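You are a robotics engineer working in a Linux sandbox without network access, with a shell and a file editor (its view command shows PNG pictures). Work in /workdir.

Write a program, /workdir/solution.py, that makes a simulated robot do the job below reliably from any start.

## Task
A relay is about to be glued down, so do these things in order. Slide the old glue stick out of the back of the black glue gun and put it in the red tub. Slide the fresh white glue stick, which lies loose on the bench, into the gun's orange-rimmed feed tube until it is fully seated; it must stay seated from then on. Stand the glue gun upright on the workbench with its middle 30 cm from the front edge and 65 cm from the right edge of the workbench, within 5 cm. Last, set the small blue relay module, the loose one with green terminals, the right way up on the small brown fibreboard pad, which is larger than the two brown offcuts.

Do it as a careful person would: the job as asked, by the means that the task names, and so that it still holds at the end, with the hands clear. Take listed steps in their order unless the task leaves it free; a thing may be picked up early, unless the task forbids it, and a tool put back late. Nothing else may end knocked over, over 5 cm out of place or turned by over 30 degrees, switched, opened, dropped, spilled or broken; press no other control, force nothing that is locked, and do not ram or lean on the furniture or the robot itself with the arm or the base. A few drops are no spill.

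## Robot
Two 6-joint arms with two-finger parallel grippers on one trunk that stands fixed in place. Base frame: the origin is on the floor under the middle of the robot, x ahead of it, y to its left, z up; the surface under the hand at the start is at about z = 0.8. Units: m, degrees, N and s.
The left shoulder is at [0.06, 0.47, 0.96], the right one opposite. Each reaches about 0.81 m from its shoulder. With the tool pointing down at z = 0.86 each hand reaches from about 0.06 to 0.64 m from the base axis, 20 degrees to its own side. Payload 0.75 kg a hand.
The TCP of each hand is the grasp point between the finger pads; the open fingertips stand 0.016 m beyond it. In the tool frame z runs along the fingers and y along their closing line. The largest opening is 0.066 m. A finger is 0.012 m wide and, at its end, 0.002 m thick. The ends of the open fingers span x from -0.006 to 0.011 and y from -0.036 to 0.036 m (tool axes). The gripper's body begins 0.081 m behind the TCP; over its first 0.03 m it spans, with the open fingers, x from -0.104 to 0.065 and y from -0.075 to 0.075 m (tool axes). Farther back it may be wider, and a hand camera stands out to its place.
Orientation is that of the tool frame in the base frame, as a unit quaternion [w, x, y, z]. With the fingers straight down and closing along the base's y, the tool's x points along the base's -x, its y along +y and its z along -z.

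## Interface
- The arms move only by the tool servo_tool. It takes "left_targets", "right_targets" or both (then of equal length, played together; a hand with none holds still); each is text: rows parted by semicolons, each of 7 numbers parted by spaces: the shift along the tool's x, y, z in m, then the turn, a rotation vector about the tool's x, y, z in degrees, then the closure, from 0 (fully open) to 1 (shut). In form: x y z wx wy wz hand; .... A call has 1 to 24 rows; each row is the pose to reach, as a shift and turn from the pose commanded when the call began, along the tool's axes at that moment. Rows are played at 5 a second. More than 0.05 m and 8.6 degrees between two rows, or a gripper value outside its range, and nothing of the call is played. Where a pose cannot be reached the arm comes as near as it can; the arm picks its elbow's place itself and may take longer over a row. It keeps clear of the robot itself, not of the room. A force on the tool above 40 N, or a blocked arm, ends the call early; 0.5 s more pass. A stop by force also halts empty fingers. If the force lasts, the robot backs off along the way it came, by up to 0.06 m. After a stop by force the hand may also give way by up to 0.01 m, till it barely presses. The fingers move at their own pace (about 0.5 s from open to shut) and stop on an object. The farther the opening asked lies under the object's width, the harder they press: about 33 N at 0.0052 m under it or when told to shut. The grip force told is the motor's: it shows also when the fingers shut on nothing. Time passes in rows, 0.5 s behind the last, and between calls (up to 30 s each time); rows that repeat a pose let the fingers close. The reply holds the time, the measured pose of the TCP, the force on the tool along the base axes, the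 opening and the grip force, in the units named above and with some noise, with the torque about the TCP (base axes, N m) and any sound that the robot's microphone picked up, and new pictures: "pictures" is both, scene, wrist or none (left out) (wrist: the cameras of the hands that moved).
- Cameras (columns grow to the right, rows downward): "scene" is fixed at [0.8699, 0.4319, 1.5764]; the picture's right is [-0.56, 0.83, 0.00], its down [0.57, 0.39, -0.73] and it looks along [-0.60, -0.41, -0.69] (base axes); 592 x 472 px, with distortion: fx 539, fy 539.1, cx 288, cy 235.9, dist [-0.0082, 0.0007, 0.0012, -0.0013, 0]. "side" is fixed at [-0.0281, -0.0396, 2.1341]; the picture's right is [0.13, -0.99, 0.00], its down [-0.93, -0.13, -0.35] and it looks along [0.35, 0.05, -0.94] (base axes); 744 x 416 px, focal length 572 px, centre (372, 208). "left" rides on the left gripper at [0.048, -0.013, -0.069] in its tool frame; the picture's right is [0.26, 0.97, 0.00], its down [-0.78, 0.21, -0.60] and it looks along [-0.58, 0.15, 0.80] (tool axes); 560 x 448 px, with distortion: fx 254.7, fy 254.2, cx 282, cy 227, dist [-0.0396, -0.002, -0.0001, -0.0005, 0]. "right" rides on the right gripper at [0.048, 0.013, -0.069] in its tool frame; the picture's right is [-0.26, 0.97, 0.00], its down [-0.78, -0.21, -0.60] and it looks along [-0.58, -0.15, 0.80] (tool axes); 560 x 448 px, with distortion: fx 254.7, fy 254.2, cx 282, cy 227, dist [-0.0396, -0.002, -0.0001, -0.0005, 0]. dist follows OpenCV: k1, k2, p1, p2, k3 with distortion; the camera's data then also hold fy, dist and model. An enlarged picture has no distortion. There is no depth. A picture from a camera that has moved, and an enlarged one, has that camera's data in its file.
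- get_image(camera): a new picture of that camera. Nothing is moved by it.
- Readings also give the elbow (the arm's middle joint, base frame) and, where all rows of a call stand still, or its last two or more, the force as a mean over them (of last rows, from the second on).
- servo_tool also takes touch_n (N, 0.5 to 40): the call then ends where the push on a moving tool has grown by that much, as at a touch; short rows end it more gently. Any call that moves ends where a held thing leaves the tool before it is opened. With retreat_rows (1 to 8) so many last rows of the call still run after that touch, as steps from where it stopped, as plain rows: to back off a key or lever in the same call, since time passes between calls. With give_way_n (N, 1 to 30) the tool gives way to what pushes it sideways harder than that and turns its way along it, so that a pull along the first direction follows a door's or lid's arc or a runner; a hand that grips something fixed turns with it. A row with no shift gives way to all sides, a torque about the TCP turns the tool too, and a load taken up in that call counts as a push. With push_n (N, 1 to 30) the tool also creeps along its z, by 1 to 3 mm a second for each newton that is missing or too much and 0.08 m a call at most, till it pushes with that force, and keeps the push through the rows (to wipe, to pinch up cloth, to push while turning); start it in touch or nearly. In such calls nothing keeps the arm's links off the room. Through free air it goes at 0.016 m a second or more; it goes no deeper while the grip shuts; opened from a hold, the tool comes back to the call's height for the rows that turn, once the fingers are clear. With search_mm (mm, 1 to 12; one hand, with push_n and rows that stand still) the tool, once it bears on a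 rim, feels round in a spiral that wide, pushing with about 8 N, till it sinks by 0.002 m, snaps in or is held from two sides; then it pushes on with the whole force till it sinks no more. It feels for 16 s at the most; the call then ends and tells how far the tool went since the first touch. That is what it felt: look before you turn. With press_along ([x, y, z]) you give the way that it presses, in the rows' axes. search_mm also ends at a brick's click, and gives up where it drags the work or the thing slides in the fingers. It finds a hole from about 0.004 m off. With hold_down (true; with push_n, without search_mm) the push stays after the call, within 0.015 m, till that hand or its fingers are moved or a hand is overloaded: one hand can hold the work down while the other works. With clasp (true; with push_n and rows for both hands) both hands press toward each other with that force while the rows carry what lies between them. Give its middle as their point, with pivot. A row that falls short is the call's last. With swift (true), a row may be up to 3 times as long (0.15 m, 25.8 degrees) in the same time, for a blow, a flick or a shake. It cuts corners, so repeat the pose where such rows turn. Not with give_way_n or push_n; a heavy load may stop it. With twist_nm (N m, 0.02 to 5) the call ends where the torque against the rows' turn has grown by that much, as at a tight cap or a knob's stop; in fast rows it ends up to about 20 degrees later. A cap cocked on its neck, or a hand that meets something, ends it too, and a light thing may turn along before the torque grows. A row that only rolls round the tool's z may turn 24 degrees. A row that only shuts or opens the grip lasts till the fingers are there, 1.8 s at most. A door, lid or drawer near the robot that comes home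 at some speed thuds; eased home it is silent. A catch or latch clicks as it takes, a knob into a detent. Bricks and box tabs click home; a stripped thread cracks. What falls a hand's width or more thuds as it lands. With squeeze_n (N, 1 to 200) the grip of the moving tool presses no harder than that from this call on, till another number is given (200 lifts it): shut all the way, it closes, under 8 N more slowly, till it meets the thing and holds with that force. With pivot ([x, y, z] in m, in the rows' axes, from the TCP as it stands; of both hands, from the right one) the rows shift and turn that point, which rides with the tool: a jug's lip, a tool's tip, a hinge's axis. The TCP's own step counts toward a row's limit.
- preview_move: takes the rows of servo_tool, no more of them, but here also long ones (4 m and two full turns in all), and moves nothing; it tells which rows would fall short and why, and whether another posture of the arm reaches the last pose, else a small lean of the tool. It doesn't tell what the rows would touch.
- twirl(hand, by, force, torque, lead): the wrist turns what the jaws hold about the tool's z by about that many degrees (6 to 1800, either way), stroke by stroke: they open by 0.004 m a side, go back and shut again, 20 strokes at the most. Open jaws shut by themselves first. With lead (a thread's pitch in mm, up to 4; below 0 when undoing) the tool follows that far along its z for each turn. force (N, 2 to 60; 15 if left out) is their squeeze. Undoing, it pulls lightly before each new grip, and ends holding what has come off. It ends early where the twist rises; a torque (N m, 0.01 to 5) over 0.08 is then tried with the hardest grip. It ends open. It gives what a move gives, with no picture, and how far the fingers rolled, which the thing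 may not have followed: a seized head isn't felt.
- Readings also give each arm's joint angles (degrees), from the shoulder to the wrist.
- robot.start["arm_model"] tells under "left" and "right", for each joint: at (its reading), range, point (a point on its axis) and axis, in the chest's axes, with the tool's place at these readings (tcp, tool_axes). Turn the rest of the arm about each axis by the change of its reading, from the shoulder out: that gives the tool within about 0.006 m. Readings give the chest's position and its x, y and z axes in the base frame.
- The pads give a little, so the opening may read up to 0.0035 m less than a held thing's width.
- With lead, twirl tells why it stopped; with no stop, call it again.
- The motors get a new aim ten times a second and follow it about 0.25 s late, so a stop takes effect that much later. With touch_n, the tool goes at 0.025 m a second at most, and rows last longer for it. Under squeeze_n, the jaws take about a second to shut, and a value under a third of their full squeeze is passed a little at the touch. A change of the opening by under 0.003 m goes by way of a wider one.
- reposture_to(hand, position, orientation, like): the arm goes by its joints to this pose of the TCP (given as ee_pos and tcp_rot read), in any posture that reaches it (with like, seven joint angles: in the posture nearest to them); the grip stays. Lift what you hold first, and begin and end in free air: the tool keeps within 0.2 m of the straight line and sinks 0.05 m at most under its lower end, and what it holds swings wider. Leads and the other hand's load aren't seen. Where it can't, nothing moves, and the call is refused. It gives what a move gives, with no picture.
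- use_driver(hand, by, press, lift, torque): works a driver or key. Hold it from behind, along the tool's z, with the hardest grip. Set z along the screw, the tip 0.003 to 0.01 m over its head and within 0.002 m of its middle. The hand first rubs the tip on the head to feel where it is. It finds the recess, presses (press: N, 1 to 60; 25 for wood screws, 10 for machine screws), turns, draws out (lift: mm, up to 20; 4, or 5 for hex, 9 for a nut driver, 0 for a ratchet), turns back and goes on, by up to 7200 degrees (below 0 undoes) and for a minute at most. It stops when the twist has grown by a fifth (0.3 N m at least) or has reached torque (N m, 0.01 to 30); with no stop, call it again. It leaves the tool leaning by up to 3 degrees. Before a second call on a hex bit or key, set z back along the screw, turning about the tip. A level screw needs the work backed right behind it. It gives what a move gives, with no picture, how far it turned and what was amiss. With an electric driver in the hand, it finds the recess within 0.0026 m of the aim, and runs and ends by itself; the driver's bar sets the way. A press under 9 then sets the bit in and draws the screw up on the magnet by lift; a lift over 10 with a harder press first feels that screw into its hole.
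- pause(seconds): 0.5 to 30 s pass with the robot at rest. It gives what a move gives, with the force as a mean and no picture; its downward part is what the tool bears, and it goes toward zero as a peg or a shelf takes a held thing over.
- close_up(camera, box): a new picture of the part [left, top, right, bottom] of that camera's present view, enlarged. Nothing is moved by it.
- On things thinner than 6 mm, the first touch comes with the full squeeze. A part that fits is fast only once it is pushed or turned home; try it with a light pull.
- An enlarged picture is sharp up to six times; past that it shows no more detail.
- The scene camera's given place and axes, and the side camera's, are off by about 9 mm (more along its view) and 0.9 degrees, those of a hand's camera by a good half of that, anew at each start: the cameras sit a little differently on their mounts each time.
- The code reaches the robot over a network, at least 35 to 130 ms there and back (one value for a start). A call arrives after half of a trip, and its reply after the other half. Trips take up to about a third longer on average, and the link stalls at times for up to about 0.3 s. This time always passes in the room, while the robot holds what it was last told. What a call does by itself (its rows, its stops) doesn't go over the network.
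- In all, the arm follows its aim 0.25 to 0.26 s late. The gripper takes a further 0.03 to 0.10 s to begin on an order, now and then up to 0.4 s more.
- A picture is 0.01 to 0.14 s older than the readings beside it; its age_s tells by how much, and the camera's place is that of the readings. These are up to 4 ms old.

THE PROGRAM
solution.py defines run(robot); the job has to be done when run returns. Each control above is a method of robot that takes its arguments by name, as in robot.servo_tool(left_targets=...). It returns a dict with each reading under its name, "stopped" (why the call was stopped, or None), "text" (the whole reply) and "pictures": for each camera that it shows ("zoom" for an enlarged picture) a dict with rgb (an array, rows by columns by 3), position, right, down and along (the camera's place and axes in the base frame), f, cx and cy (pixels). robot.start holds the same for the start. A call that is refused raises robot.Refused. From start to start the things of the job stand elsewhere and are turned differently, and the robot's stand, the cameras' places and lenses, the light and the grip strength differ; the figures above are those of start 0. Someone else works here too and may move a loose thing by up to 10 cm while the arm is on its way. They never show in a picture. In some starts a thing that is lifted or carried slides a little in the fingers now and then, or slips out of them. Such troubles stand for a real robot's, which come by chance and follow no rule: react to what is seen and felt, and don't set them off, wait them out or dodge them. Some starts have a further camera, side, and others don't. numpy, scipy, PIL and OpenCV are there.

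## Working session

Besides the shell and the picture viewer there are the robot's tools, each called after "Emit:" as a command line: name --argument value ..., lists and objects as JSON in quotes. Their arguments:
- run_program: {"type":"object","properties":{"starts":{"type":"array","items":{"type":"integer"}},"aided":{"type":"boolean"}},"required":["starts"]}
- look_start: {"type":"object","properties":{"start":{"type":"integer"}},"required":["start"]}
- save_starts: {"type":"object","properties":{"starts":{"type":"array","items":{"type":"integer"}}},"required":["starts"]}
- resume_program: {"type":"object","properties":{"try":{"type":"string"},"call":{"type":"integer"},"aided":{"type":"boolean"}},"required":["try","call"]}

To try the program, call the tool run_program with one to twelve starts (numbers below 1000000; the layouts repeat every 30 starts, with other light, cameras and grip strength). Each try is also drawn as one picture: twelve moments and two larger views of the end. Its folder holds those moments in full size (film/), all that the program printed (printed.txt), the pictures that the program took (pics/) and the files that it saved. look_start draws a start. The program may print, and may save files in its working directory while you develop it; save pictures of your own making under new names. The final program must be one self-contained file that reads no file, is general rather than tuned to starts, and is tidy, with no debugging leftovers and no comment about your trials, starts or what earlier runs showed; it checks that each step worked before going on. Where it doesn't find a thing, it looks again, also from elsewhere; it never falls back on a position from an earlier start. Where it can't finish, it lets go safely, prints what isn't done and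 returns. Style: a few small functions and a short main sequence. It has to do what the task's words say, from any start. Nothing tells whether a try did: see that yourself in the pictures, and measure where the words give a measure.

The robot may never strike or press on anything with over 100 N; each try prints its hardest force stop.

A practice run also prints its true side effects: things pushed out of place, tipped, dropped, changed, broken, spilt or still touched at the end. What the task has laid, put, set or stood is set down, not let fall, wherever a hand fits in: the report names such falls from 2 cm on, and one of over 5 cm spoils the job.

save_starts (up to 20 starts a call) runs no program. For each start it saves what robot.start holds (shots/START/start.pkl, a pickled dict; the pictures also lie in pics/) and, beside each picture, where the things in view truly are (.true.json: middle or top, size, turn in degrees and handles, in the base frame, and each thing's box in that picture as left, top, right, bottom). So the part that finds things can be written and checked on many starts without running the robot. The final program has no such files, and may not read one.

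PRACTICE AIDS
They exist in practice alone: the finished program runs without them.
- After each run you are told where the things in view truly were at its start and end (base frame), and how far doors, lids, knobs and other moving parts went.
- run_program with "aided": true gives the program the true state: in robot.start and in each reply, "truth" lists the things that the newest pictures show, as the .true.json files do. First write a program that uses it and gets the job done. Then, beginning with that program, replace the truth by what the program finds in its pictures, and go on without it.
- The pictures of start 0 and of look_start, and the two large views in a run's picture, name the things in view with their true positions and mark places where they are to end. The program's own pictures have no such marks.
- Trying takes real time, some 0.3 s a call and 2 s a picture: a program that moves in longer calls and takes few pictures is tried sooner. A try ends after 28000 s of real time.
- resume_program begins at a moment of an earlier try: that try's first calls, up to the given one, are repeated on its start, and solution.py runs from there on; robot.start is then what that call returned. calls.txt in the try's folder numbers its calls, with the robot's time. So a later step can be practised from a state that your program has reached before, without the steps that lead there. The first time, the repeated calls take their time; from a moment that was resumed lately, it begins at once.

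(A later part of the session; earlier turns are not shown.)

Emit:
run_program --starts '[223341,262171,215568]' --aided true

```text
start 223341: the program ran to its end; ended at 646 s after 369 calls; force stops 0; side effects: glue stick is still touched; picture: runs/038_start223341/film.png
truly, at the start (base frame, m): hot glue stick middle [0.671, 0.096, 0.904], turned 113.0 degrees; spent cell tub middle [0.36, -0.158, 0.82], turned -31.0 degrees; hot glue stick middle [0.562, 0.033, 0.804], turned -147.0 degrees; glue gun feed tube top [0.658, 0.125, 0.866], turned -96.0 degrees; glue gun middle [0.669, 0.101, 0.86], turned 113.0 degrees; workbench middle [0.72, 0.21, 0.4], turned -90.0 degrees; relay module middle [0.33, 0.05, 0.808], turned 28.0 degrees; fibreboard mounting pad middle [0.465, 0.194, 0.803], turned -22.0 degrees; fan test button middle [0.588, 0.248, 0.825], slid to -0.0 (shut 0.0, open 0.002); speed dial middle [0.588, 0.305, 0.829], turned to 0.0 degrees (shut 0.0, open 240.0); test button middle [0.616, -0.239, 0.823], slid to -0.0 (shut 0.0, open 0.002); cell tester middle [0.63, -0.21, 0.815], turned -90.0 degrees; cap middle [0.415, -0.5, 0.929], turned -90.0 degrees; charge switch middle [0.588, 0.355, 0.824], turned to -12.0 degrees (shut -12.0, open 12.0); red motor wire middle [0.657, 0.243, 0.838]; glue gun trigger middle [0.668, 0.102, 0.839], turned to -0.0 degrees (shut 0.0, open 16.0)
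truly, at the end (base frame, m): hot glue stick middle [0.354, -0.161, 0.806], turned -63.0 degrees; spent cell tub middle [0.36, -0.158, 0.82], turned -31.0 degrees; hot glue stick middle [0.515, 0.024, 0.97], turned -15.0 degrees; glue gun feed tube top [0.436, 0.044, 0.864], turned -43.0 degrees; glue gun middle [0.461, 0.038, 0.858], turned 166.0 degrees; workbench middle [0.72, 0.21, 0.4], turned -90.0 degrees; relay module middle [0.33, 0.05, 0.808], turned 28.0 degrees; fibreboard mounting pad middle [0.465, 0.194, 0.803], turned -22.0 degrees; glue gun trigger middle [0.461, 0.038, 0.838], turned to -0.0 degrees (shut 0.0, open 16.0); fan test button middle [0.588, 0.248, 0.825], slid to -0.0 (shut 0.0, open 0.002); lithium cell with the torn sleeve middle [0.676, 0.176, 0.814], turned 92.0 degrees; purple lithium cell middle [0.696, 0.172, 0.814], turned -88.0 degrees; speed dial middle [0.588, 0.305, 0.829], turned to 0.0 degrees (shut 0.0, open 240.0); red motor wire middle [0.657, 0.243, 0.838]; cell tester middle [0.63, -0.21, 0.815], turned -90.0 degrees; purple lithium cell middle [0.715, 0.178, 0.814], turned 92.0 degrees
truly, parts that move: fan test button slides from 0 (shut) to 2 (open) mm: -0 at the start, -0 to -0 on the way, -0 at the end; speed dial turns from 0 (shut) to 240 (open) degrees: 0 at the start, 0 to 0 on the way, 0 at the end; test button slides from 0 (shut) to 2 (open) mm: -0 at the start, -0 to -0 on the way, -0 at the end; charge switch turns from -12 (shut) to 12 (open) degrees: -12 at the start, -12 to -12 on the way, -12 at the end; glue gun trigger turns from 0 (shut) to 16 (open) degrees: -0 at the start, -0 to -0 on the way, -0 at the end; load switch turns from -12 (shut) to 12 (open) degrees: -12 at the start, -12 to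 -12 on the way, -12 at the end; tester bay spring slides from -2 (shut) to 1 (open) mm: -1.6 at the start, -1.6 to -1.6 on the way, -1.6 at the end; centre holder bay spring slides from -2 (shut) to 1 (open) mm: -0.1 at the start, -0.1 to -0.1 on the way, -0.1 at the end
369 )
         ~~~~^^^^^
  File "solution.py", line 1201, in run
    while steps and achieve(robot, scene, steps[0]):
                    ~~~~~~~^^^^^^^^^^^^^^^^^^^^^^^^
  File "solution.py", line 1189, in achieve
    done = attempt(robot, scene, step)
  File "solution.py", line 1180, in attempt
    return step(scene)
  File "solution.py", line 1145, in feed_fresh
    thread(scene, arm, angles(inv(scene.gun.pose @ MOUTH) @ way.goal)[0])
    ~~~~~~^^^^^^^^^^^^^^^^^^^^^^^^^^^^^^^^^^^^^^^^^^^^^^^^^^^^^^^^^^^^^^^
  File "solution.py", line 1213, in thread
    raise ZeroDivisionError
ZeroDivisionError

start 262171: the program ran to its end; ended at 584 s after 323 calls; force stops 0; side effects: glue stick is still touched; picture: runs/038_start262171/film.png
truly, at the start (base frame, m): hot glue stick middle [0.671, 0.096, 0.904], turned 113.0 degrees; spent cell tub middle [0.465, -0.225, 0.82], turned 106.0 degrees; hot glue stick middle [0.365, 0.061, 0.804], turned -22.0 degrees; glue gun feed tube top [0.658, 0.125, 0.866], turned -96.0 degrees; glue gun middle [0.669, 0.101, 0.86], turned 113.0 degrees; workbench middle [0.72, 0.21, 0.4], turned -90.0 degrees; relay module middle [0.358, -0.141, 0.808], turned 164.0 degrees; fibreboard mounting pad middle [0.444, 0.214, 0.803], turned 158.0 degrees; fan test button middle [0.588, 0.248, 0.825], slid to -0.0 (shut 0.0, open 0.002); speed dial middle [0.588, 0.305, 0.829], turned to 0.0 degrees (shut 0.0, open 240.0); charge switch middle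 [0.588, 0.355, 0.824], turned to -12.0 degrees (shut -12.0, open 12.0); red motor wire middle [0.657, 0.243, 0.838]; glue gun trigger middle [0.668, 0.102, 0.839], turned to -0.0 degrees (shut 0.0, open 16.0); battery board middle [0.64, 0.285, 0.822], turned -90.0 degrees; load switch middle [0.588, 0.4, 0.824], turned to -12.0 degrees (shut -12.0, open 12.0); black current sensor link wire middle [0.662, 0.24, 0.81]
truly, at the end (base frame, m): hot glue stick middle [0.467, -0.224, 0.806], turned 138.0 degrees; spent cell tub middle [0.465, -0.225, 0.82], turned 106.0 degrees; hot glue stick middle [0.459, 0.008, 0.976], turned 166.0 degrees; glue gun feed tube top [0.378, 0.029, 0.864], turned -42.0 degrees; glue gun middle [0.404, 0.023, 0.858], turned 167.0 degrees; workbench middle [0.72, 0.21, 0.4], turned -90.0 degrees; relay module middle [0.358, -0.141, 0.808], turned 164.0 degrees; fibreboard mounting pad middle [0.444, 0.214, 0.803], turned 158.0 degrees; glue gun trigger middle [0.403, 0.023, 0.838], turned to -0.0 degrees (shut 0.0, open 16.0); test button middle [0.616, -0.239, 0.823], slid to -0.0 (shut 0.0, open 0.002); cell tester middle [0.629, -0.21, 0.815], turned -90.0 degrees; tester bay spring middle [0.655, -0.242, 0.822], slid to -0.0016 (shut -0.002, open 0.001); front holder bay spring middle [0.677, 0.14, 0.814], slid to -0.0001 (shut -0.002, open 0.001); fan test button middle [0.588, 0.248, 0.825], slid to -0.0 (shut 0.0, open 0.002); lithium cell with the torn sleeve middle [0.676, 0.176, 0.814], turned 92.0 degrees; purple lithium cell middle [0.696, 0.172, 0.814], turned -88.0 degrees
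truly, parts that move: fan test button slides from 0 (shut) to 2 (open) mm: -0 at the start, -0 to -0 on the way, -0 at the end; speed dial turns from 0 (shut) to 240 (open) degrees: 0 at the start, 0 to 0 on the way, 0 at the end; charge switch turns from -12 (shut) to 12 (open) degrees: -12 at the start, -12 to -12 on the way, -12 at the end; glue gun trigger turns from 0 (shut) to 16 (open) degrees: -0 at the start, -0 to -0 on the way, -0 at the end; load switch turns from -12 (shut) to 12 (open) degrees: -12 at the start, -12 to -12 on the way, -12 at the end; front holder bay spring slides from -2 (shut) to 1 (open) mm: -0.1 at the start, -0.1 to -0.1 on the way, -0.1 at the end; test button slides from 0 (shut) to 2 (open) mm: -0 at the start, -0 to -0 on the way, -0 at the end; tester bay spring slides from -2 (shut) to 1 (open) mm: -1.6 at the start, -1.6 to -1.6 on the way, -1.6 at the end
323 )
         ~~~~^^^^^
  File "solution.py", line 1201, in run
    while steps and achieve(robot, scene, steps[0]):
                    ~~~~~~~^^^^^^^^^^^^^^^^^^^^^^^^
  File "solution.py", line 1189, in achieve
    done = attempt(robot, scene, step)
  File "solution.py", line 1180, in attempt
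    return step(scene)
  File "solution.py", line 1145, in feed_fresh
    thread(scene, arm, angles(inv(scene.gun.pose @ MOUTH) @ way.goal)[0])
    ~~~~~~^^^^^^^^^^^^^^^^^^^^^^^^^^^^^^^^^^^^^^^^^^^^^^^^^^^^^^^^^^^^^^^
  File "solution.py", line 1213, in thread
    raise ZeroDivisionError
ZeroDivisionError

start 215568: the program ran to its end; ended at 1211 s after 682 calls; force stops 0; side effects: glue stick is still touched; picture: runs/038_start215568/film.png
truly, at the start (base frame, m): hot glue stick middle [0.671, 0.096, 0.904], turned 113.0 degrees; spent cell tub middle [0.34, -0.211, 0.82], turned 95.0 degrees; hot glue stick middle [0.44, -0.042, 0.804], turned 76.0 degrees; glue gun feed tube top [0.658, 0.125, 0.866], turned -96.0 degrees; glue gun middle [0.669, 0.101, 0.86], turned 113.0 degrees; workbench middle [0.72, 0.21, 0.4], turned -90.0 degrees; relay module middle [0.374, 0.012, 0.808], turned -74.0 degrees; fibreboard mounting pad middle [0.415, 0.168, 0.803], turned 19.0 degrees; fan test button middle [0.588, 0.248, 0.825], slid to -0.0 (shut 0.0, open 0.002); speed dial middle [0.588, 0.305, 0.829], turned to 0.0 degrees (shut 0.0, open 240.0); glue gun trigger middle [0.668, 0.102, 0.839], turned to -0.0 degrees (shut 0.0, open 16.0); red motor wire middle [0.657, 0.243, 0.838]; charge switch middle [0.588, 0.355, 0.824], turned to -12.0 degrees (shut -12.0, open 12.0); battery board middle [0.64, 0.285, 0.822], turned -90.0 degrees; lithium cell with the torn sleeve middle [0.676, 0.176, 0.814], turned 92.0 degrees; black current sensor link wire middle [0.662, 0.24, 0.81]
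truly, at the end (base frame, m): hot glue stick middle [0.336, -0.206, 0.806], turned 62.0 degrees; spent cell tub middle [0.34, -0.211, 0.82], turned 95.0 degrees; hot glue stick middle [0.513, 0.065, 0.977], turned 173.0 degrees; glue gun feed tube top [0.43, 0.075, 0.864], turned -38.0 degrees; glue gun middle [0.456, 0.071, 0.858], turned 170.0 degrees; workbench middle [0.72, 0.21, 0.4], turned -90.0 degrees; relay module middle [0.374, 0.012, 0.808], turned -74.0 degrees; fibreboard mounting pad middle [0.415, 0.168, 0.803], turned 19.0 degrees; glue gun trigger middle [0.455, 0.071, 0.838], turned to -0.0 degrees (shut 0.0, open 16.0); fan test button middle [0.588, 0.248, 0.825], slid to -0.0 (shut 0.0, open 0.002); speed dial middle [0.588, 0.305, 0.829], turned to 0.0 degrees (shut 0.0, open 240.0); red motor wire middle [0.657, 0.243, 0.838]; front holder bay spring middle [0.677, 0.14, 0.814], slid to -0.0001 (shut -0.002, open 0.001); black battery wire middle [0.676, 0.248, 0.831]; battery board middle [0.64, 0.285, 0.822], turned -90.0 degrees; charge switch middle [0.588, 0.355, 0.824], turned to -12.0 degrees (shut -12.0, open 12.0)
truly, parts that move: fan test button slides from 0 (shut) to 2 (open) mm: -0 at the start, -0 to -0 on the way, -0 at the end; speed dial turns from 0 (shut) to 240 (open) degrees: 0 at the start, 0 to 0 on the way, 0 at the end; glue gun trigger turns from 0 (shut) to 16 (open) degrees: -0 at the start, -0 to -0 on the way, -0 at the end; charge switch turns from -12 (shut) to 12 (open) degrees: -12 at the start, -12 to -12 on the way, -12 at the end; test button slides from 0 (shut) to 2 (open) mm: -0 at the start, -0 to -0 on the way, -0 at the end; load switch turns from -12 (shut) to 12 (open) degrees: -12 at the start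, -12 to -12 on the way, -12 at the end; tester bay spring slides from -2 (shut) to 1 (open) mm: -1.6 at the start, -1.6 to -1.6 on the way, -1.6 at the end; centre holder bay spring slides from -2 (shut) to 1 (open) mm: -0.1 at the start, -0.1 to -0.1 on the way, -0.1 at the end
682 )
         ~~~~^^^^^
  File "solution.py", line 1201, in run
    while steps and achieve(robot, scene, steps[0]):
                    ~~~~~~~^^^^^^^^^^^^^^^^^^^^^^^^
  File "solution.py", line 1189, in achieve
    done = attempt(robot, scene, step)
  File "solution.py", line 1180, in attempt
    return step(scene)
  File "solution.py", line 1145, in feed_fresh
    thread(scene, arm, angles(inv(scene.gun.pose @ MOUTH) @ way.goal)[0])
    ~~~~~~^^^^^^^^^^^^^^^^^^^^^^^^^^^^^^^^^^^^^^^^^^^^^^^^^^^^^^^^^^^^^^^
  File "solution.py", line 1213, in thread
    raise ZeroDivisionError
ZeroDivisionError
```

```bash
cd /workdir && ls runs | tail -8 && for d in runs/038_start*; do echo == $d; grep -e 'tip fix' -e stage -e entered -e seen -e ^IN -e '!!' $d/say.txt | cut -c1-170 | head -70; done
```

```text
036_start254410
036_start262171
036_start269943
036_start277715
036_start285500
038_start215568
038_start223341
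038_start262171
== runs/038_start215568
tip fix [-1.  -2.1 -1.1] [0.  0.6 0.9]
   stage -0.012 fix [-4.   1.6  1. ] at [-10.4   0.2  -0.4]
   stage -0.005 fix [-4.  -2.5 -0.8] at [-9.1 -1.2  2.2]
   entered [-0.8 -0.4  0. ]
   entered [ 2.  -0.2  1.6]
   seen [-5.   1.  -1.2] at [2.8 0.6 3.1]
tip fix [-0.5  2.1  0. ] [-0.  -1.7 -0.2]
   stage -0.012 fix [-4.  -0.9  0.5] at [-14.3  -1.4  -0.8]
   stage -0.005 fix [-4.   1.5 -0.9] at [-5.  -0.6 -0.1]
   entered [-0.9 -0.8 -0.4]
   entered [ 0.9 -0.3  2.1]
   seen [-4.  -0.1 -0.2] at [1.7 0.3 1.1]
tip fix [-0.5 -1.7 -0.2] [-0.   1.4 -0.8]
   stage -0.012 fix [-4.   1.4  0.6] at [-12.9  -0.1   0.6]
   stage -0.005 fix [-4.   2.   0.3] at [-7.2  0.  -1. ]
   entered [-2.5 -1.1  1.1]
   entered [ 0.6 -0.8  2.2]
   seen [-4.  -1.9  0.4] at [ 0.9 -1.8  0.6]
tip fix [ 1.  -1.1 -0.3] [-0.  -0.6  0.5]
   stage -0.012 fix [-4.  -2.6 -0.1] at [-11.6  -0.4   0.4]
   stage -0.005 fix [-4.   0.4 -0.2] at [-5.9  0.2 -0.3]
   entered [0.6 0.6 0.2]
   entered [ 2.4 -0.1  1.8]
   seen [-4.  -1.6 -0.4] at [3.3 0.9 0.8]
tip fix [-1.5  0.2  0.8] [0.  0.4 0.1]
   stage -0.012 fix [-4.  -0.3 -0.3] at [-14.   -1.5   2.1]
   stage -0.005 fix [-4.   0.2 -0. ] at [-7.4  0.1  0.8]
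   entered [-2.9 -1.7  1.9]
   entered [ 0.8 -0.9  3. ]
   seen [-4.  -0.9 -1.2] at [-0.1 -0.4  2.8]
tip fix [ 0.   0.2 -1.2] [ 0.   0.7 -1.2]
   stage -0.012 fix [-4.   1.2  0.6] at [-13.7  -0.1   0.8]
   stage -0.005 fix [-4.  -1.7 -0.1] at [-5.4 -0.9  0.8]
   entered [2.  0.4 0.1]
   entered [ 8.  -0.   0.7]
   seen [-10.    0.1  -1. ] at [8.8 0.4 1.3]
IN 0
tip fix [-2.  -1.5 -0.2] [ 0.  -0.3  1.4]
   stage -0.012 fix [-4.   2.1  0.4] at [-11.4   1.   -2. ]
   stage -0.005 fix [-4.   1.8  1. ] at [-8.  -1.2  1.4]
   entered [-1.6 -0.7  0.7]
   entered [ 0.3 -0.6  3.4]
   seen [-4.  -2.  -1.2] at [-0.7  0.4  0.5]
tip fix [ 2.5 -1.1 -2. ] [-0.  -0.3 -0.6]
   stage -0.012 fix [-4.  -0.2  0.8] at [-10.2  -0.4  -0.3]
   stage -0.005 fix [-4.  -0.5  0.3] at [-7.6 -0.7  1.7]
   entered [ 0.2 -0.1 -0.4]
   entered [ 1.  -0.9  2.3]
   seen [-4.   0.3 -0.3] at [1.  0.8 2.1]
tip fix [-0.5 -0.6  0.6] [-0.  -0.2  0.5]
   stage -0.012 fix [-4.  -0.1 -0.6] at [-12.5  -0.9   0.4]
   stage -0.005 fix [-4.  -0.1  0.2] at [-4.5 -0.6  1.8]
   entered [ 0.7  0.1 -2.5]
   entered [ 1.1 -0.7  1.5]
   seen [-4.  -0.2  0.4] at [ 0.2 -0.9  1.4]
tip fix [1.  1.1 0.8] [ 0.  -0.  -0.8]
   stage -0.012 fix [-4.  -1.4 -1.2] at [-13.4  -1.6   1.8]
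   stage -0.005 fix [-4.  -0.3 -0.2] at [-6.5 -1.3  1.7]
   entered [-0.2  0.1 -0.8]
   entered [5.6 0.1 1.7]
   seen [-8.   0.9  0.6] at [ 7.  -0.6  1.2]
IN 1
tip fix [-1.5  2.  -0.2] [0.  0.3 0.2]
   stage -0.012 fix [-4.  -2.3 -0.4] at [-13.2  -1.2   0.5]
   stage -0.005 fix [-4.   0.6  0.9] at [-6.1  0.3  0.6]
   entered [-0.3 -0.3  0.5]
   entered [ 0.6 -0.2  2.9]
   seen [-4.5  0.4 -0.2] at [ 0.6 -0.5  3.6]
tip fix [ 2.5  2.4 -0.2] [ 0.  -0.3  0.2]
   stage -0.012 fix [-4.  -2.   0.2] at [-12.5  -2.1   1.1]
== runs/038_start223341
tip fix [-0.5 -3.2  0.9] [ 0.  -0.   0.8]
   stage -0.012 fix [-4.   0.1  0.4] at [-10.3  -0.   -1.1]
   stage -0.005 fix [-4.  -0.4 -1.3] at [-4.  -0.6  1.7]
   entered [ 0.8  0.7 -1.1]
   entered [ 2.9 -0.6 -0.5]
   seen [-4.   1.4  1.8] at [ 2.1 -1.5 -0.3]
tip fix [-0.5 -0.2  1.4] [ 0.  -0.4  0.1]
   stage -0.012 fix [-4.   0.4 -0.6] at [-10.1   0.4  -1.1]
   stage -0.005 fix [-4.   0.6 -0. ] at [-6.1  0.8  1.2]
   entered [ 0.1 -0.1 -1.3]
   entered [ 6.1 -0.4  0.3]
   seen [-6.5 -0.4  0. ] at [ 5.7 -0.4  0.1]
IN 0
tip fix [-0.  -0.8  0.2] [ 0.   0.8 -0.8]
   stage -0.012 fix [-4.   0.4 -0. ] at [-13.7  -0.3   1.3]
   stage -0.005 fix [-4.  -0.6 -1. ] at [-3.7 -0.   0.3]
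   entered [-2.6  0.   1. ]
   entered [9.  0.  0.1]
   seen [-10.   1.   1.] at [ 8.3 -1.2  0.6]
IN 1
tip fix [-2.  -0.1  0.6] [-0.  -0.7  1.6]
   stage -0.012 fix [-4.   0.4 -0.1] at [-12.2  -0.2   0.6]
   stage -0.005 fix [-3.9  1.1  1. ] at [-7.3  0.1  0. ]
   entered [-1.1  0.3 -0.3]
   entered [ 8.7 -0.2  0.5]
   seen [-9.   0.4  0.6] at [ 8.5 -0.3  1. ]
IN 2
!! 369 )
== runs/038_start262171
tip fix [-3.5 -1.9  3.2] [ 0.   0.8 -0.2]
tip fix [-0.5  0.7  0. ] [ 0.  -0.3 -0.6]
   stage -0.012 fix [-4.  -0.6  1. ] at [-13.4  -0.3   0.7]
   stage -0.005 fix [-5.  -0.2 -0.2] at [-3.   0.7 -0. ]
   entered [-2.4  0.   0.8]
   entered [6.9 0.6 0.3]
   seen [-9.5 -0.   0. ] at [7.9 0.3 0.1]
IN 0
tip fix [-1.5  0.4 -0.3] [0.  0.6 0.4]
   stage -0.012 fix [-4.   0.   1.2] at [-14.7   0.3   1.3]
   stage -0.005 fix [-4.  -0.1 -1. ] at [-3.   0.1 -0.6]
   entered [-1.   0.2  0.6]
   entered [8.2 0.2 0.2]
   seen [-9.5  0.1 -1. ] at [ 8.4 -1.1  0.4]
IN 1
tip fix [ 2.   0.3 -0.9] [-0.  -0.6  0.5]
   stage -0.012 fix [-4.   0.2  0.6] at [-14.7  -0.2   1.3]
   stage -0.005 fix [-4.   0.3 -0.4] at [-3.4  0.6  0.3]
   entered [-2.4  0.2  0.8]
   entered [10.7  0.   0.5]
   seen [-11.5  -2.2   1.3] at [9.4 1.6 1.2]
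IN 2
!! 323 )
```

```bash
cd /workdir && cat src/e_job.py
```

```text
# ---------------------------------------------------------------- planning

MIDDLE = np.array([0.42, 0.02, BENCH])  # both hands work well here
CORD = xyz(np.arange(-0.18, -0.07, 0.01), 0, 0.005)  # in the gun's frame
LIFT = 0.03
Way = namedtuple("Way", "cost arm start grasp goal low")


def vantages(arm, axis, slants, distances):
    """Hand poses that look at a pose from all round its x axis and slantwise along it, with their strain."""
    hands = every(axis, spin(x=ROUND), spin(y=180 - np.array(slants)), spin(z=ROUND[::2]), inv(arm.sight(distances)))
    costs = arm.strain(hands) + 15 * norm(place(hands - axis), axis=1)
    return hands[np.isfinite(costs)], costs[np.isfinite(costs)]


class Scene:
    """The arms, what lies where, and the easiest ways among it."""

    def __init__(self, robot):
        self.arms = left, right = Arm(robot, "left"), Arm(robot, "right")
        left.other, right.other = right, left
        self.gun, self.relay, self.tub, self.pad = make_gun(), make_relay(), make_tub(), make_pad()
        self.old, self.fresh = make_stick("old stick", 0.009), make_stick("fresh stick", 0.013)
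        self.things = [self.gun, self.tub, self.fresh, self.relay, self.pad]
        self.goal = self.top = self.depth = None

    def add_clutter(self, ground, beyond):
        """What else stands on the bench is kept clear of; neither it nor what lies beyond is a thing of the job."""
        clutter = make_fixture([ground + (0, 0, height) for height in (0.005, 0.022, 0.04)])
        self.things.append(clutter)
        self.relay.decoys = self.pad.decoys = decoys = [clutter, make_fixture([beyond])]
        self.old.decoys, self.fresh.decoys = [*decoys, self.fresh], [*decoys, self.tub]

    def gap(self, points, *ignored):
        """How near each set of points comes to anything on the bench but the ignored things."""
        rest = [posed(thing.pose, thing.points) for thing in self.things if thing not in ignored]
        return cKDTree(np.vstack(rest)).query(points, distance_upper_bound=0.06)[0].min(-1)

    def effort(self, arm, hands, opening, *ignored):
        """The strain of hand poses and of getting there, with a charge for coming near anything."""
        cost = arm.strain(hands) + (arm.strain(shift(z=0.05) @ hands) + arm.strain(hands @ shift(z=-0.1))) / 2
        points = posed(hands[np.isfinite(cost)], hand_points(opening))
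        room = np.minimum(self.gap(points, *ignored), points[:, 20:, 2].min(1) - BENCH)
        cost[np.isfinite(cost)] += np.where(room > 0.008, 3 * ramp(room, 0.025, 0.008), np.inf)
        return cost

    def table(self, arm, thing, starts, goals, base):
        """The cost of taking a thing up and putting it down, by grasp, start and goal."""
        grip = thing.grip
        up = self.effort(arm, starts @ grip.poses[:, None], grip.opening, thing) + grip.costs[:, None]
        return up[..., None] + self.effort(arm, goals @ grip.poses[:, None], grip.opening, thing, base)[:, None]

    def plan(self, thing, starts, goals, costs=0.0, base=None):
        """The easiest way for a thing from a start to a goal, low over the bench where that is free."""
        ways = []
        for arm in self.arms:
            table = self.table(arm, thing, starts, goals, base) + costs
            best = np.unravel_index(np.argsort(table, None)[:200], table.shape)
            grasp, start, goal = thing.grip.poses[best[0]], starts[best[1]], goals[best[2]]
            path = shift(z=LIFT) @ [between(start @ grasp, goal @ grasp, share) for share in np.linspace(0, 1, 12)]
            extra = self.effort(arm, path, thing.grip.width, thing, base).mean(0)
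            low = (extra < 6) & (self.gap(posed(path @ inv(grasp), thing.points[::5]), thing, base).min(0) > 0.007)
            ways += map(Way, table[best] + np.where(low, extra, 6), itertools.repeat(arm), start, grasp, goal, low)
        return min(ways, key=lambda way: way.cost)

    def easiest(self, arm, goals, costs=0.0):
        """The goal to which the arm can best bring its load."""
        costs = costs + self.effort(arm, goals @ inv(arm.held), arm.load.grip.opening, arm.load)
        if not np.isfinite(costs.min()):
            raise Trouble(f"there is no place in reach for the {arm.load.name}")
        return goals[costs.argmin()]

    def footprint(self, poses, *leads):
        """Points on the bench under the gun, and under any leads of it, at these poses."""
        return posed(poses, np.vstack([self.gun.points[::7] * (1, 1, 0), *leads]))

    def track(self, poses):
        """Points on the bench that the gun and its cord pass over on their way to these poses."""
        way = [between(self.gun.pose, poses, share) for share in np.linspace(0, 1, 10)]
        return np.concatenate([self.footprint(stage, CORD) for stage in way], -2)

    def work_places(self):
        """Poses for the gun, away from its final place, where both hands can get at it, with their costs."""
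        places = self.top[(norm(self.top - MIDDLE, axis=1) < 0.12) & (norm(self.top - self.goal, axis=1) > 0.075)]
        poses = every(shift(*places.T), spin(z=(165, 180)))
        room, track = self.gap(self.footprint(poses, CORD), self.gun, self.fresh), self.track(poses)
        costs = (norm(place(poses) - MIDDLE, axis=1) / 0.06) ** 2 + 5 * ramp(room, 0.04, 0.015)
        costs += self.fresh.within(0.04, track) + 3 * self.relay.within(0.015, track)
        return poses, np.where(room > 0.015, costs, np.inf)

    def final_places(self):
        """Poses for the gun at its final place, with a charge where its stiff cord would push against something."""
        poses = every(shift(*self.goal), spin(z=range(150, 201, 5)))
        return poses, 10 * ramp(self.gap(posed(poses, 1.5 * CORD), self.gun, self.fresh), 0.06, 0)

    def free_places(self, thing, *tracks):
        """Poses for a thing on bare bench, near both hands and off the gun's ground and any tracks, with their costs."""
        poses = every(shift(*self.top[norm(self.top - MIDDLE, axis=1) < 0.3][::3].T), spin(z=ROUND[::2]))
        points, ground = posed(poses, thing.points[::5]), np.vstack([self.footprint(self.gun.pose, CORD), *tracks])
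        room = np.minimum(self.gap(points, thing), cKDTree(ground).query(points)[0].min(1) - 0.02)
        room = np.minimum(room, points[..., 0].min(1) - self.top[:, 0].min())
        costs = (norm(place(poses) - MIDDLE + (0.08, 0, 0), axis=1) / 0.15) ** 2 + 6 * ramp(room, 0.06, 0.01)
        best = np.argsort(np.where(room > 0.02, costs, np.inf))[:150]
        return poses[best], costs[best]

    def stopovers(self, thing, goals, base, *tracks):
        """Free places for a thing, with their costs and those of going on from there to a goal."""
        places, costs = self.free_places(thing, *tracks)
        return places, costs + np.min([self.table(arm, thing, places, goals, base) for arm in self.arms], (0, 1, 3))

    def tub_places(self):
        turns = spin(z=[way + skew for way in (0, 180) for skew in (-32, 32)])
        return every(self.tub.pose @ shift(z=0.019), turns, spin(y=13), spin(x=ROUND), shift(0.003, 0, -STICK_RADIUS))

    def seats(self, depth=SEAT_DEPTH, rolls=ROUND):
        return every(self.gun.pose @ MOUTH @ shift(depth), spin(x=rolls), inv(TIP))

    def watch_places(self, arm):
        """Two poses from which this arm sees the feed tube's mouth from different sides, past the other arm."""
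        mouth, other = self.gun.pose @ MOUTH, cKDTree(arm.other.body(arm.other.q))
        hands, costs = vantages(arm, mouth, (20, 30, 40), (0.22, 0.28))
        eyes, q = place(hands @ arm.mount), arm.inverse(hands)
        screen = cKDTree(posed(arm.other.pose, hand_points(arm.other.width)))
        costs += 10 * ramp(screen.query(np.linspace(posed(mouth, xyz(-0.03, 0, 0)), eyes, 16)[4:])[0].min(0), 0.05, 0.02)
        costs += 10 * ramp(arm.body(q)[..., 2].min(1), OVERHEAD, OVERHEAD - 0.1)

        def crowding(start, end):
            way = np.linspace(start, end, 5)
            room = other.query(arm.body(way.reshape(-1, 6)), distance_upper_bound=0.1)[0].min(1)
            return 20 * ramp(room.reshape(way.shape[:-1]).min(0), 0.09, 0.02) ** 2

        costs += crowding(q, q)
        best = np.argsort(costs)[:240:4]
        sides = unit(posed(inv(mouth), eyes[best])[:, 1:])
        pairs = costs[best] + (costs[best] + crowding(arm.q, q[best]) + norm(q[best] - arm.q, axis=1) / 500)[:, None]
        pairs += 8 * (sides @ sides.T) ** 4 + crowding(q[best], q[best, None]) + norm(q[best] - q[best, None], axis=2) / 200
        say("watch cost", pairs.min().round(1), "cos", (sides @ sides.T).flat[pairs.argmin()].round(2))
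        return hands[best[list(np.unravel_index(pairs.argmin(), pairs.shape))]]


# ---------------------------------------------------------------- looking

# Hand places for looking over the bench: x, y (to the arm's own side), z, yaw (outward), lean.
SURVEY = [(0.27, 0.1, 1.1, -10, 0), (0.33, 0.12, 1.02, -100, 0), (0.47, 0.15, 1.04, -70, 20),
          (0.48, 0.06, 1.03, -25, 35), (0.35, 0.2, 0.99, 25, 25), (0.43, 0.22, 1.1, 5, 3), (0.27, 0.46, 1.12, 0, 0)]
TILES = list(itertools.product((0.3, 0.48, 0.66), np.arange(-0.45, 0.5, 0.18)))
SURE, TALL = 0.3, 0.05


def visit(arm, x, y, z, yaw, lean):
    pose = shift(x, arm.sign * y, z) @ spin(z=arm.sign * yaw) @ spin(y=180 - lean)
    if norm(place(arm.pose - pose)) > 0.05:
        arm.travel(pose)
    return arm


def park(*arms):
    for arm in arms:
        visit(arm, *SURVEY[-1]).anchor()


def tour(arms):
    park(*arms)
    return {arm: [visit(arm, *stop).shoot() for stop in SURVEY] for arm in arms}


def bareness(views, points):
    """The share of the views in which these points show the bench's own white; grazing views count for little."""
    seen = np.array([view.sees(points) * ramp(unit(place(view.camera) - points)[..., 2], 0.25, 0.5) for view in views])
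    return np.sum(seen * [view.sample(points, white) for view in views], 0) / (seen.sum(0) + 0.1)


def bench_corner(views):
    """The pose of the bench's front right corner, from the steepest rises to the bench's white."""
    def edge(frames, along, across):
        bare = [bareness(views, sheet(frame, along, across)) for frame in frames]
        rises = np.median(ndimage.gaussian_filter1d(bare, 2, order=1), 1)
        if rises.max() < 0.02:
            raise Trouble("the bench's edges are not in sight")
        k, column = np.unravel_index(rises.argmax(), rises.shape)
        return frames[k] @ shift(along[column])

    front = edge(every(shift(z=BENCH), spin(z=range(-15, 16))), np.arange(0.05, 0.45, 0.004), np.arange(-0.5, 0.5, 0.02))
    return edge([front @ spin(z=90)], np.arange(-0.95, -0.45, 0.004), np.arange(-0.35, -0.01, 0.01)) @ spin(z=-90)


def nearer(scene, point):
    return min(scene.arms, key=lambda arm: norm(arm.shoulder - point))


def look(arm, point, slants=(35, 45, 55, 65, 80)):
    park(arm.other)
    hands, costs = vantages(arm, shift(*point) @ spin(y=90), slants, (0.3, 0.4, 0.55))
    high = posed(hands, arm.hull())[..., 2].min(1) > OVERHEAD - 0.01
    costs += 4 * hands[:, 2, 2] + norm(arm.inverse(hands) - arm.q, axis=1) / 200
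    if high.any():
        arm.travel(hands[high][costs[high].argmin()])
    return arm.view(arm.shoot())


def likely_places(scene, thing):
    """Where a thing was last seen, then where a tour of the whole bench suggests."""
    yield thing.middle()
    views = [arm.view(picture) for arm, shots in tour(scene.arms).items() for picture in shots]
    yield place(thing.spot(views, TILES, 0.1)[1])


def find(scene, thing):
    """Look for a thing at each likely place, with one hand and then with the other."""
    for point in likely_places(scene, thing):
        for arm in (nearer(scene, point), nearer(scene, point).other):
            thing.views = [look(arm, point)]
            score, pose = thing.spot(thing.views, grid(point, 1, 0.09).reshape(-1, 3), 0.045)
            if score > SURE:
                thing.pose = pose
                note("find", thing, score)
                return
            say("not found", thing.name, score)
    raise Trouble(f"the {thing.name} is not in sight")


def confirm(arm, thing):
    """Is a thing still where it was, as seen from where the hand is? Its pose is refined."""
    before, view = thing.pose, arm.view(arm.shoot())
    score, pose = thing.spot([view], [place(before)], 0.02, bearing(before[:, 0]))
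    if score < SURE / 2 or norm(place(pose - before)) > 0.015 + thing.height / 15:
        say("not confirmed", thing.name, score, place(pose - before) * 1000)
        return False
    if thing.height > TALL:
        thing.refine([view])
    else:
        thing.pose = min(pose @ inv(before) @ thing.turns(), key=lambda turn: norm(turn - before))
    note("confirm", thing, score)
    return norm(angles(inv(before) @ thing.pose)) < 15


def at_hand(arm, thing):
    """Does a thing still lie right before the open fingers? A tall one's pose is refined."""
    views = [arm.view(arm.shoot())]
    if thing.height > TALL:
        thing.refine(views)
    score, _ = thing.match(views, place(thing.pose), 0.005, thing.grain, [bearing(thing.pose[:, 0])])
    note("at_hand", thing, score)
    return score > SURE


def face(arm, thing, hand):
    """Bring the hand, turned as in that pose, to where it has a close look at a thing."""
    arm.travel(shift(*thing.middle() - place(hand @ arm.sight(0.2))) @ hand)
    return arm


def tint_share(scene, thing, tint):
    """The share of a thing's floor that shows a tint when seen from straight above."""
    floor = sheet(thing.pose @ shift(z=0.005), *np.linspace(-0.9, 0.9, 100) * thing.points.max(0)[:2, None])
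    return look(nearer(scene, thing.middle()), thing.middle(), (85, 90)).sample(floor, tint).mean()


def watch_tube(scene, arm, whole=False):
    """Enlarged views of the feed tube from two sides. The gun's pose is corrected by its rim, and as a whole if asked."""
    gun, close, wide = scene.gun, [], []
    for hand in scene.watch_places(arm):
        arm.travel(hand)
        close.append(arm.zoom(posed(gun.pose @ MOUTH, xyz(-0.028, 0, 0)), 0.11))
        if whole:
            wide.append(arm.view(arm.shoot()))
    if whole:
        gun.refine(wide)
        note("refined", gun, 0)
    mouth = gun.pose @ MOUTH
    DUMP.append((close, mouth, arm.other.pose @ arm.other.held @ TIP if arm.other.load else None))
    gun.pose = shift(*place(sighted(close, mouth, ring_gauge) - mouth)) @ gun.pose
    note("rim", gun, 0)
    return close


def inspect_gun(scene):
    """Measure the gun's pose and how deep a stick is in its feed tube (zero for none), unless that was just done."""
    if scene.depth is not None:
        return
    find(scene, scene.gun)
    arm = nearer(scene, scene.gun.middle())
    park(arm.other)
    views = watch_tube(scene, arm, whole=True)
    outward = scene.gun.pose @ MOUTH @ spin(z=180)
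    rear = inv(outward) @ sighted(views, outward @ shift(STICK_LENGTH - SEAT_DEPTH), end_gauge, 0.028, 0.04)
    foot = rear @ shift(-place(rear)[0])
    say("rear", place(rear) * 1000, angles(rear), "foot", place(foot) * 1000)
    scene.depth = STICK_LENGTH - place(rear)[0] if norm(place(foot)) < 0.003 and norm(angles(rear)) < 8 else 0


def gun_stands(scene, spot, within):
    """Whether the gun is seen upright near that spot."""
    if norm(place(scene.gun.pose) - spot) > within:
        find(scene, scene.gun)
        return False
    inspect_gun(scene)
    return norm(place(scene.gun.pose) - spot) < within and scene.gun.pose[2, 2] > np.cos(np.radians(3.5))


# ---------------------------------------------------------------- handling

def seize(thing, way, loose=True):
    """Close the fingers on a thing. One that lies flat on the bench is pinched from the bench up."""
    if not np.isfinite(way.cost):
        raise Trouble(f"the {thing.name} is out of reach")
    arm, thing.pose = way.arm, way.start
    park(arm.other)
    face(arm, thing, thing.pose @ way.grasp)
    if loose and not confirm(arm, thing):
        raise Trouble(f"the {thing.name} is no longer where it was")
    arm.fingers(thing.grip.opening)
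    arm.glide(thing.pose @ way.grasp @ shift(z=-0.014 - thing.grip.width))
    if loose and not at_hand(arm, thing):
        raise Trouble(f"the {thing.name} is not before the fingers")
    hand = thing.pose @ way.grasp
    arm.creep(shift(z=-0.003 * (thing.middle()[2] < BENCH + 0.005)) @ hand)
    peek(place(arm.pose))
    arm.fingers(0)
    arm.load, arm.held = thing, inv(arm.pose) @ thing.pose
    say("closed", thing.name, arm.side, round(way.cost, 1), way.low, arm.width, place(inv(hand) @ arm.pose) * 1000, arm.force)
    return arm


def release(arm):
    """Ease off, open the fingers a little at a time and draw the hand back."""
    opening, arm.load = arm.load.grip.opening if arm.load else arm.width, None
    arm.ease(arm.resting(arm.q))
    arm.fingers(min(arm.width + 0.008, opening))
    arm.fingers(opening)
    arm.glide(arm.pose @ shift(z=-0.06))
    arm.fingers(FULL_OPENING)


def put(arm, goal, low=False):
    end = goal @ inv(arm.held)
    if not low:
        arm.travel(shift(z=2 * LIFT) @ end)
    arm.glide(shift(z=LIFT) @ end)
    arm.creep(shift(z=-0.002) @ end)
    arm.load.pose = goal
    say("down", arm.width, place(arm.pose - end) * 1000)
    peek(place(arm.pose), 0.2)
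    release(arm)


def lift(thing, way):
    arm = seize(thing, way)
    arm.glide(shift(z=LIFT) @ arm.pose, 0.03)
    return arm


def move(thing, way):
    put(lift(thing, way), way.goal, way.low)


def uncover(scene, thing):
    """Find a loose thing. If lifting it could tip the gun, stand the gun elsewhere and begin anew."""
    gun = scene.gun
    find(scene, thing)
    if thing.within(0.02, scene.footprint(gun.pose)):
        poses, costs = scene.work_places()
        move(gun, scene.plan(gun, gun.turns(), poses, costs + 20 * thing.within(0.05, scene.footprint(poses, CORD)), thing))
        raise Trouble(f"the {thing.name} lay at the glue gun's feet")


def way_for(scene, thing, goals, base=None):
    """The way for a loose thing to a goal; if no one arm can well do that, it is first moved part of the way."""
    uncover(scene, thing)
    way = scene.plan(thing, thing.turns(), goals, 0, base)
    if way.cost > 10:
        first = scene.plan(thing, thing.turns(), *scene.stopovers(thing, goals, base))
        say("direct", way.cost, "stopover", first.cost)
        if first.cost + 9 < way.cost:
            move(thing, first)
            find(scene, thing)
            return scene.plan(thing, thing.turns(), goals, 0, base)
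    return way


def thread(scene, arm, roll):
    """Edge the held stick up to the feed tube, lining it up by the other hand's camera, and put its tip in."""
    def hand(depth):
        return scene.gun.pose @ MOUTH @ shift(depth) @ spin(x=roll) @ inv(arm.held @ TIP)

    def sight(ahead):
        views, tip = watch_tube(scene, arm.other), arm.pose @ arm.held @ TIP
        return inv(tip) @ sighted(views, tip, end_gauge, 0.045, ahead)

    arm.travel(hand(-0.03))
    for _ in range(6):
        arm.glide(hand(-0.022), 0.02)
        error = sight(0.012)
        arm.held = arm.held @ TIP @ error @ inv(TIP)
        say("tip fix", place(error) * 1000, angles(error))
        if norm(place(error)) > 0.004:
            continue
        for depth in (-0.012, -0.005):
            arm.creep(hand(depth), 0.002, place(arm.held @ TIP))
            error = sight(0)
            arm.held = arm.held @ shift(0, *np.clip(place(error)[1:], -0.003, 0.003))
            say("   stage", depth, "fix", place(error) * 1000, "at", place(inv(scene.gun.pose @ MOUTH) @ arm.pose @ arm.held @ TIP) * 1000)
        for depth, step in [(-0.001, 0.001), (0.008, 0.002)]:
            arm.creep(hand(depth), step, place(arm.held @ TIP))
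            say("   entered", place(inv(scene.gun.pose @ MOUTH) @ arm.pose @ arm.held @ TIP) * 1000)
        error = sight(0)
        say("   seen", place(error) * 1000, "at", place(inv(scene.gun.pose @ MOUTH) @ arm.pose @ arm.held @ TIP) * 1000)
        if norm(place((arm.pose - hand(0.008)) @ arm.held @ TIP)) < 0.004:
            return
    raise Trouble("the fresh stick does not find the feed tube")


def slide(arm, length):
    """Move the held stick along its own axis."""
    arm.glide(arm.pose @ arm.held @ shift(length) @ inv(arm.held), 0.02)


def let_go(scene):
    """set down whatever is still held and bring both hands clear"""
    for arm in sorted(scene.arms, key=lambda arm: arm.closure):
        arm.anchor()
        if arm.load:
            arm.load.pose = arm.pose @ arm.held
        if arm.holding() and arm.load is scene.gun:
            put(arm, shift(*place(arm.load.pose)[:2], BENCH) @ spin(z=bearing(arm.load.pose[:, 0])), low=True)
        elif arm.holding():
            slide(arm, -0.07 * (scene.gun.distance(place(arm.load.pose @ TIP)) < 0.03))
            put(arm, scene.easiest(arm, *scene.free_places(arm.load)))
        elif arm.closure or place(arm.pose)[2] < OVERHEAD - 0.05:
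            release(arm)
        park(arm)
    return True


# ---------------------------------------------------------------- the steps
# Each step looks first: it returns True if it sees its work done, and otherwise takes it further.

def survey(scene):
    """find the bench and the things on it"""
    def locate(thing):
        score, thing.pose = thing.spot(views, TILES, 0.1)
        note("survey", thing, score)
        if score < SURE:
            find(scene, thing)

    shots = tour(scene.arms)
    calibrate(scene.arms, shots)
    views = [arm.view(picture) for arm in scene.arms for picture in shots[arm]]
    corner = bench_corner(views)
    top = sheet(corner, np.arange(0.02, 0.6, 0.01), np.arange(0.02, 1.2, 0.01))
    taken = top[ndimage.binary_opening(bareness(views, top) < 0.3, np.ones((2, 2)))]
    for thing in (scene.gun, scene.tub, scene.relay, scene.pad):
        locate(thing)
        taken = taken[cKDTree(posed(thing.pose, thing.points)[:, :2]).query(taken[:, :2])[0] > 0.025 + thing.height / 3]
    scene.add_clutter(taken, sheet(corner, np.arange(-0.1, -0.005, 0.01), np.arange(0, 1.5, 0.01)).reshape(-1, 3))
    locate(scene.fresh)
    scene.goal, scene.top = posed(corner, xyz(0.3, 0.65, 0)), top[::2, ::2].reshape(-1, 3)
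    return True


def side_seats(scene):
    """Poses of a seated stick that a hand holds from the side, leaving the view from above free."""
    return scene.seats(rolls=ROUND[abs(abs(ROUND) - 80) < 45])


def fetch_gun(scene):
    """bring the glue gun within reach of both hands"""
    gun, fresh = scene.gun, scene.fresh
    if gun_stands(scene, MIDDLE, 0.13) and gun.pose[0, 0] < -0.8:
        return True
    way = scene.plan(gun, gun.turns(), *scene.work_places(), fresh)
    track = scene.track(way.goal)
    if fresh.within(0.04, track):
        uncover(scene, fresh)
        gun.pose = way.goal
        places, gun.pose = scene.stopovers(fresh, side_seats(scene), None, track), way.start
        move(fresh, scene.plan(fresh, fresh.turns(), *places))
    move(gun, way)
    return False


def stick_in_tub(scene):
    find(scene, scene.tub)
    return tint_share(scene, scene.tub, streak) > 0.025


def discard_old(scene):
    """slide the old stick out of the gun and put it in the tub"""
    old, tub = scene.old, scene.tub
    inspect_gun(scene)
    if scene.depth:
        arm = seize(old, scene.plan(old, scene.seats(scene.depth), scene.tub_places()), loose=False)
        slide(arm, -scene.depth - 0.013)
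    elif old.pose is None:
        raise Trouble("no stick is seen in the gun")
    elif stick_in_tub(scene):
        return True
    else:
        arm = lift(old, way_for(scene, old, scene.tub_places()))
    for _ in range(3):
        if confirm(face(arm, tub, scene.easiest(arm, scene.tub_places()) @ inv(arm.held)), tub):
            break
        find(scene, tub)
        park(arm.other)
    put(arm, scene.easiest(arm, scene.tub_places()))
    return False


def feed_fresh(scene):
    """slide the fresh stick into the feed tube until it is seated"""
    fresh = scene.fresh
    inspect_gun(scene)
    if scene.depth > SEAT_DEPTH - 0.003:
        return True
    if scene.depth:
        arm = seize(fresh, scene.plan(fresh, scene.seats(scene.depth), scene.seats()), loose=False)
    else:
        way = way_for(scene, fresh, side_seats(scene))
        arm = lift(fresh, way)
        thread(scene, arm, angles(inv(scene.gun.pose @ MOUTH) @ way.goal)[0])
    slide(arm, SEAT_DEPTH - place(inv(scene.gun.pose @ MOUTH) @ arm.pose @ arm.held @ TIP)[0])
    note("slid", scene.gun, 0)
    release(arm)
    return False


def stand_gun(scene):
    """stand the glue gun at its place with the fresh stick still seated"""
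    gun = scene.gun
    if gun_stands(scene, scene.goal, 0.025):
        scene.fresh.pose = scene.seats()[0]
        return feed_fresh(scene)
    move(gun, scene.plan(gun, gun.turns(), *scene.final_places(), scene.fresh))
    return False


def set_relay(scene):
    """set the relay the right way up on the pad"""
    relay, pad = scene.relay, scene.pad
    find(scene, pad)
    if norm(place(relay.pose - pad.pose)) < 0.1:
        find(scene, relay)
        say("on pad", place(inv(pad.pose) @ relay.pose) * 1000)
    if norm(place(relay.pose - pad.pose)) > 0.012:
        move(relay, way_for(scene, relay, every(pad.pose @ shift(z=pad.height), spin(z=ROUND)), pad))
        return False
    if tint_share(scene, pad, green) < 0.005:
        raise Trouble("its green terminals are not seen on top")
    return True


def attempt(robot, scene, step):
    """What a step returns, or None after a mishap."""
    try:
        return step(scene)
    except (Trouble, robot.Refused) as trouble:
        print(f"While trying to {step.__doc__}: {trouble}")
        return None


def achieve(robot, scene, step):
    """Repeat a step until it is seen to be done, letting go after every mishap."""
    for _ in range(10):
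        done = attempt(robot, scene, step)
        if done:
            return True
        scene.depth = None
        if done is None and not any(attempt(robot, scene, let_go) for _ in range(3)):
            break
    return False


def run(robot):
    scene = Scene(robot)
    steps = [survey, fetch_gun, discard_old, feed_fresh, stand_gun, set_relay, stand_gun]
    while steps and achieve(robot, scene, steps[0]):
        steps.pop(0)
    achieve(robot, scene, let_go)
    for step in dict.fromkeys(steps):
        print("Not done:", step.__doc__)
```

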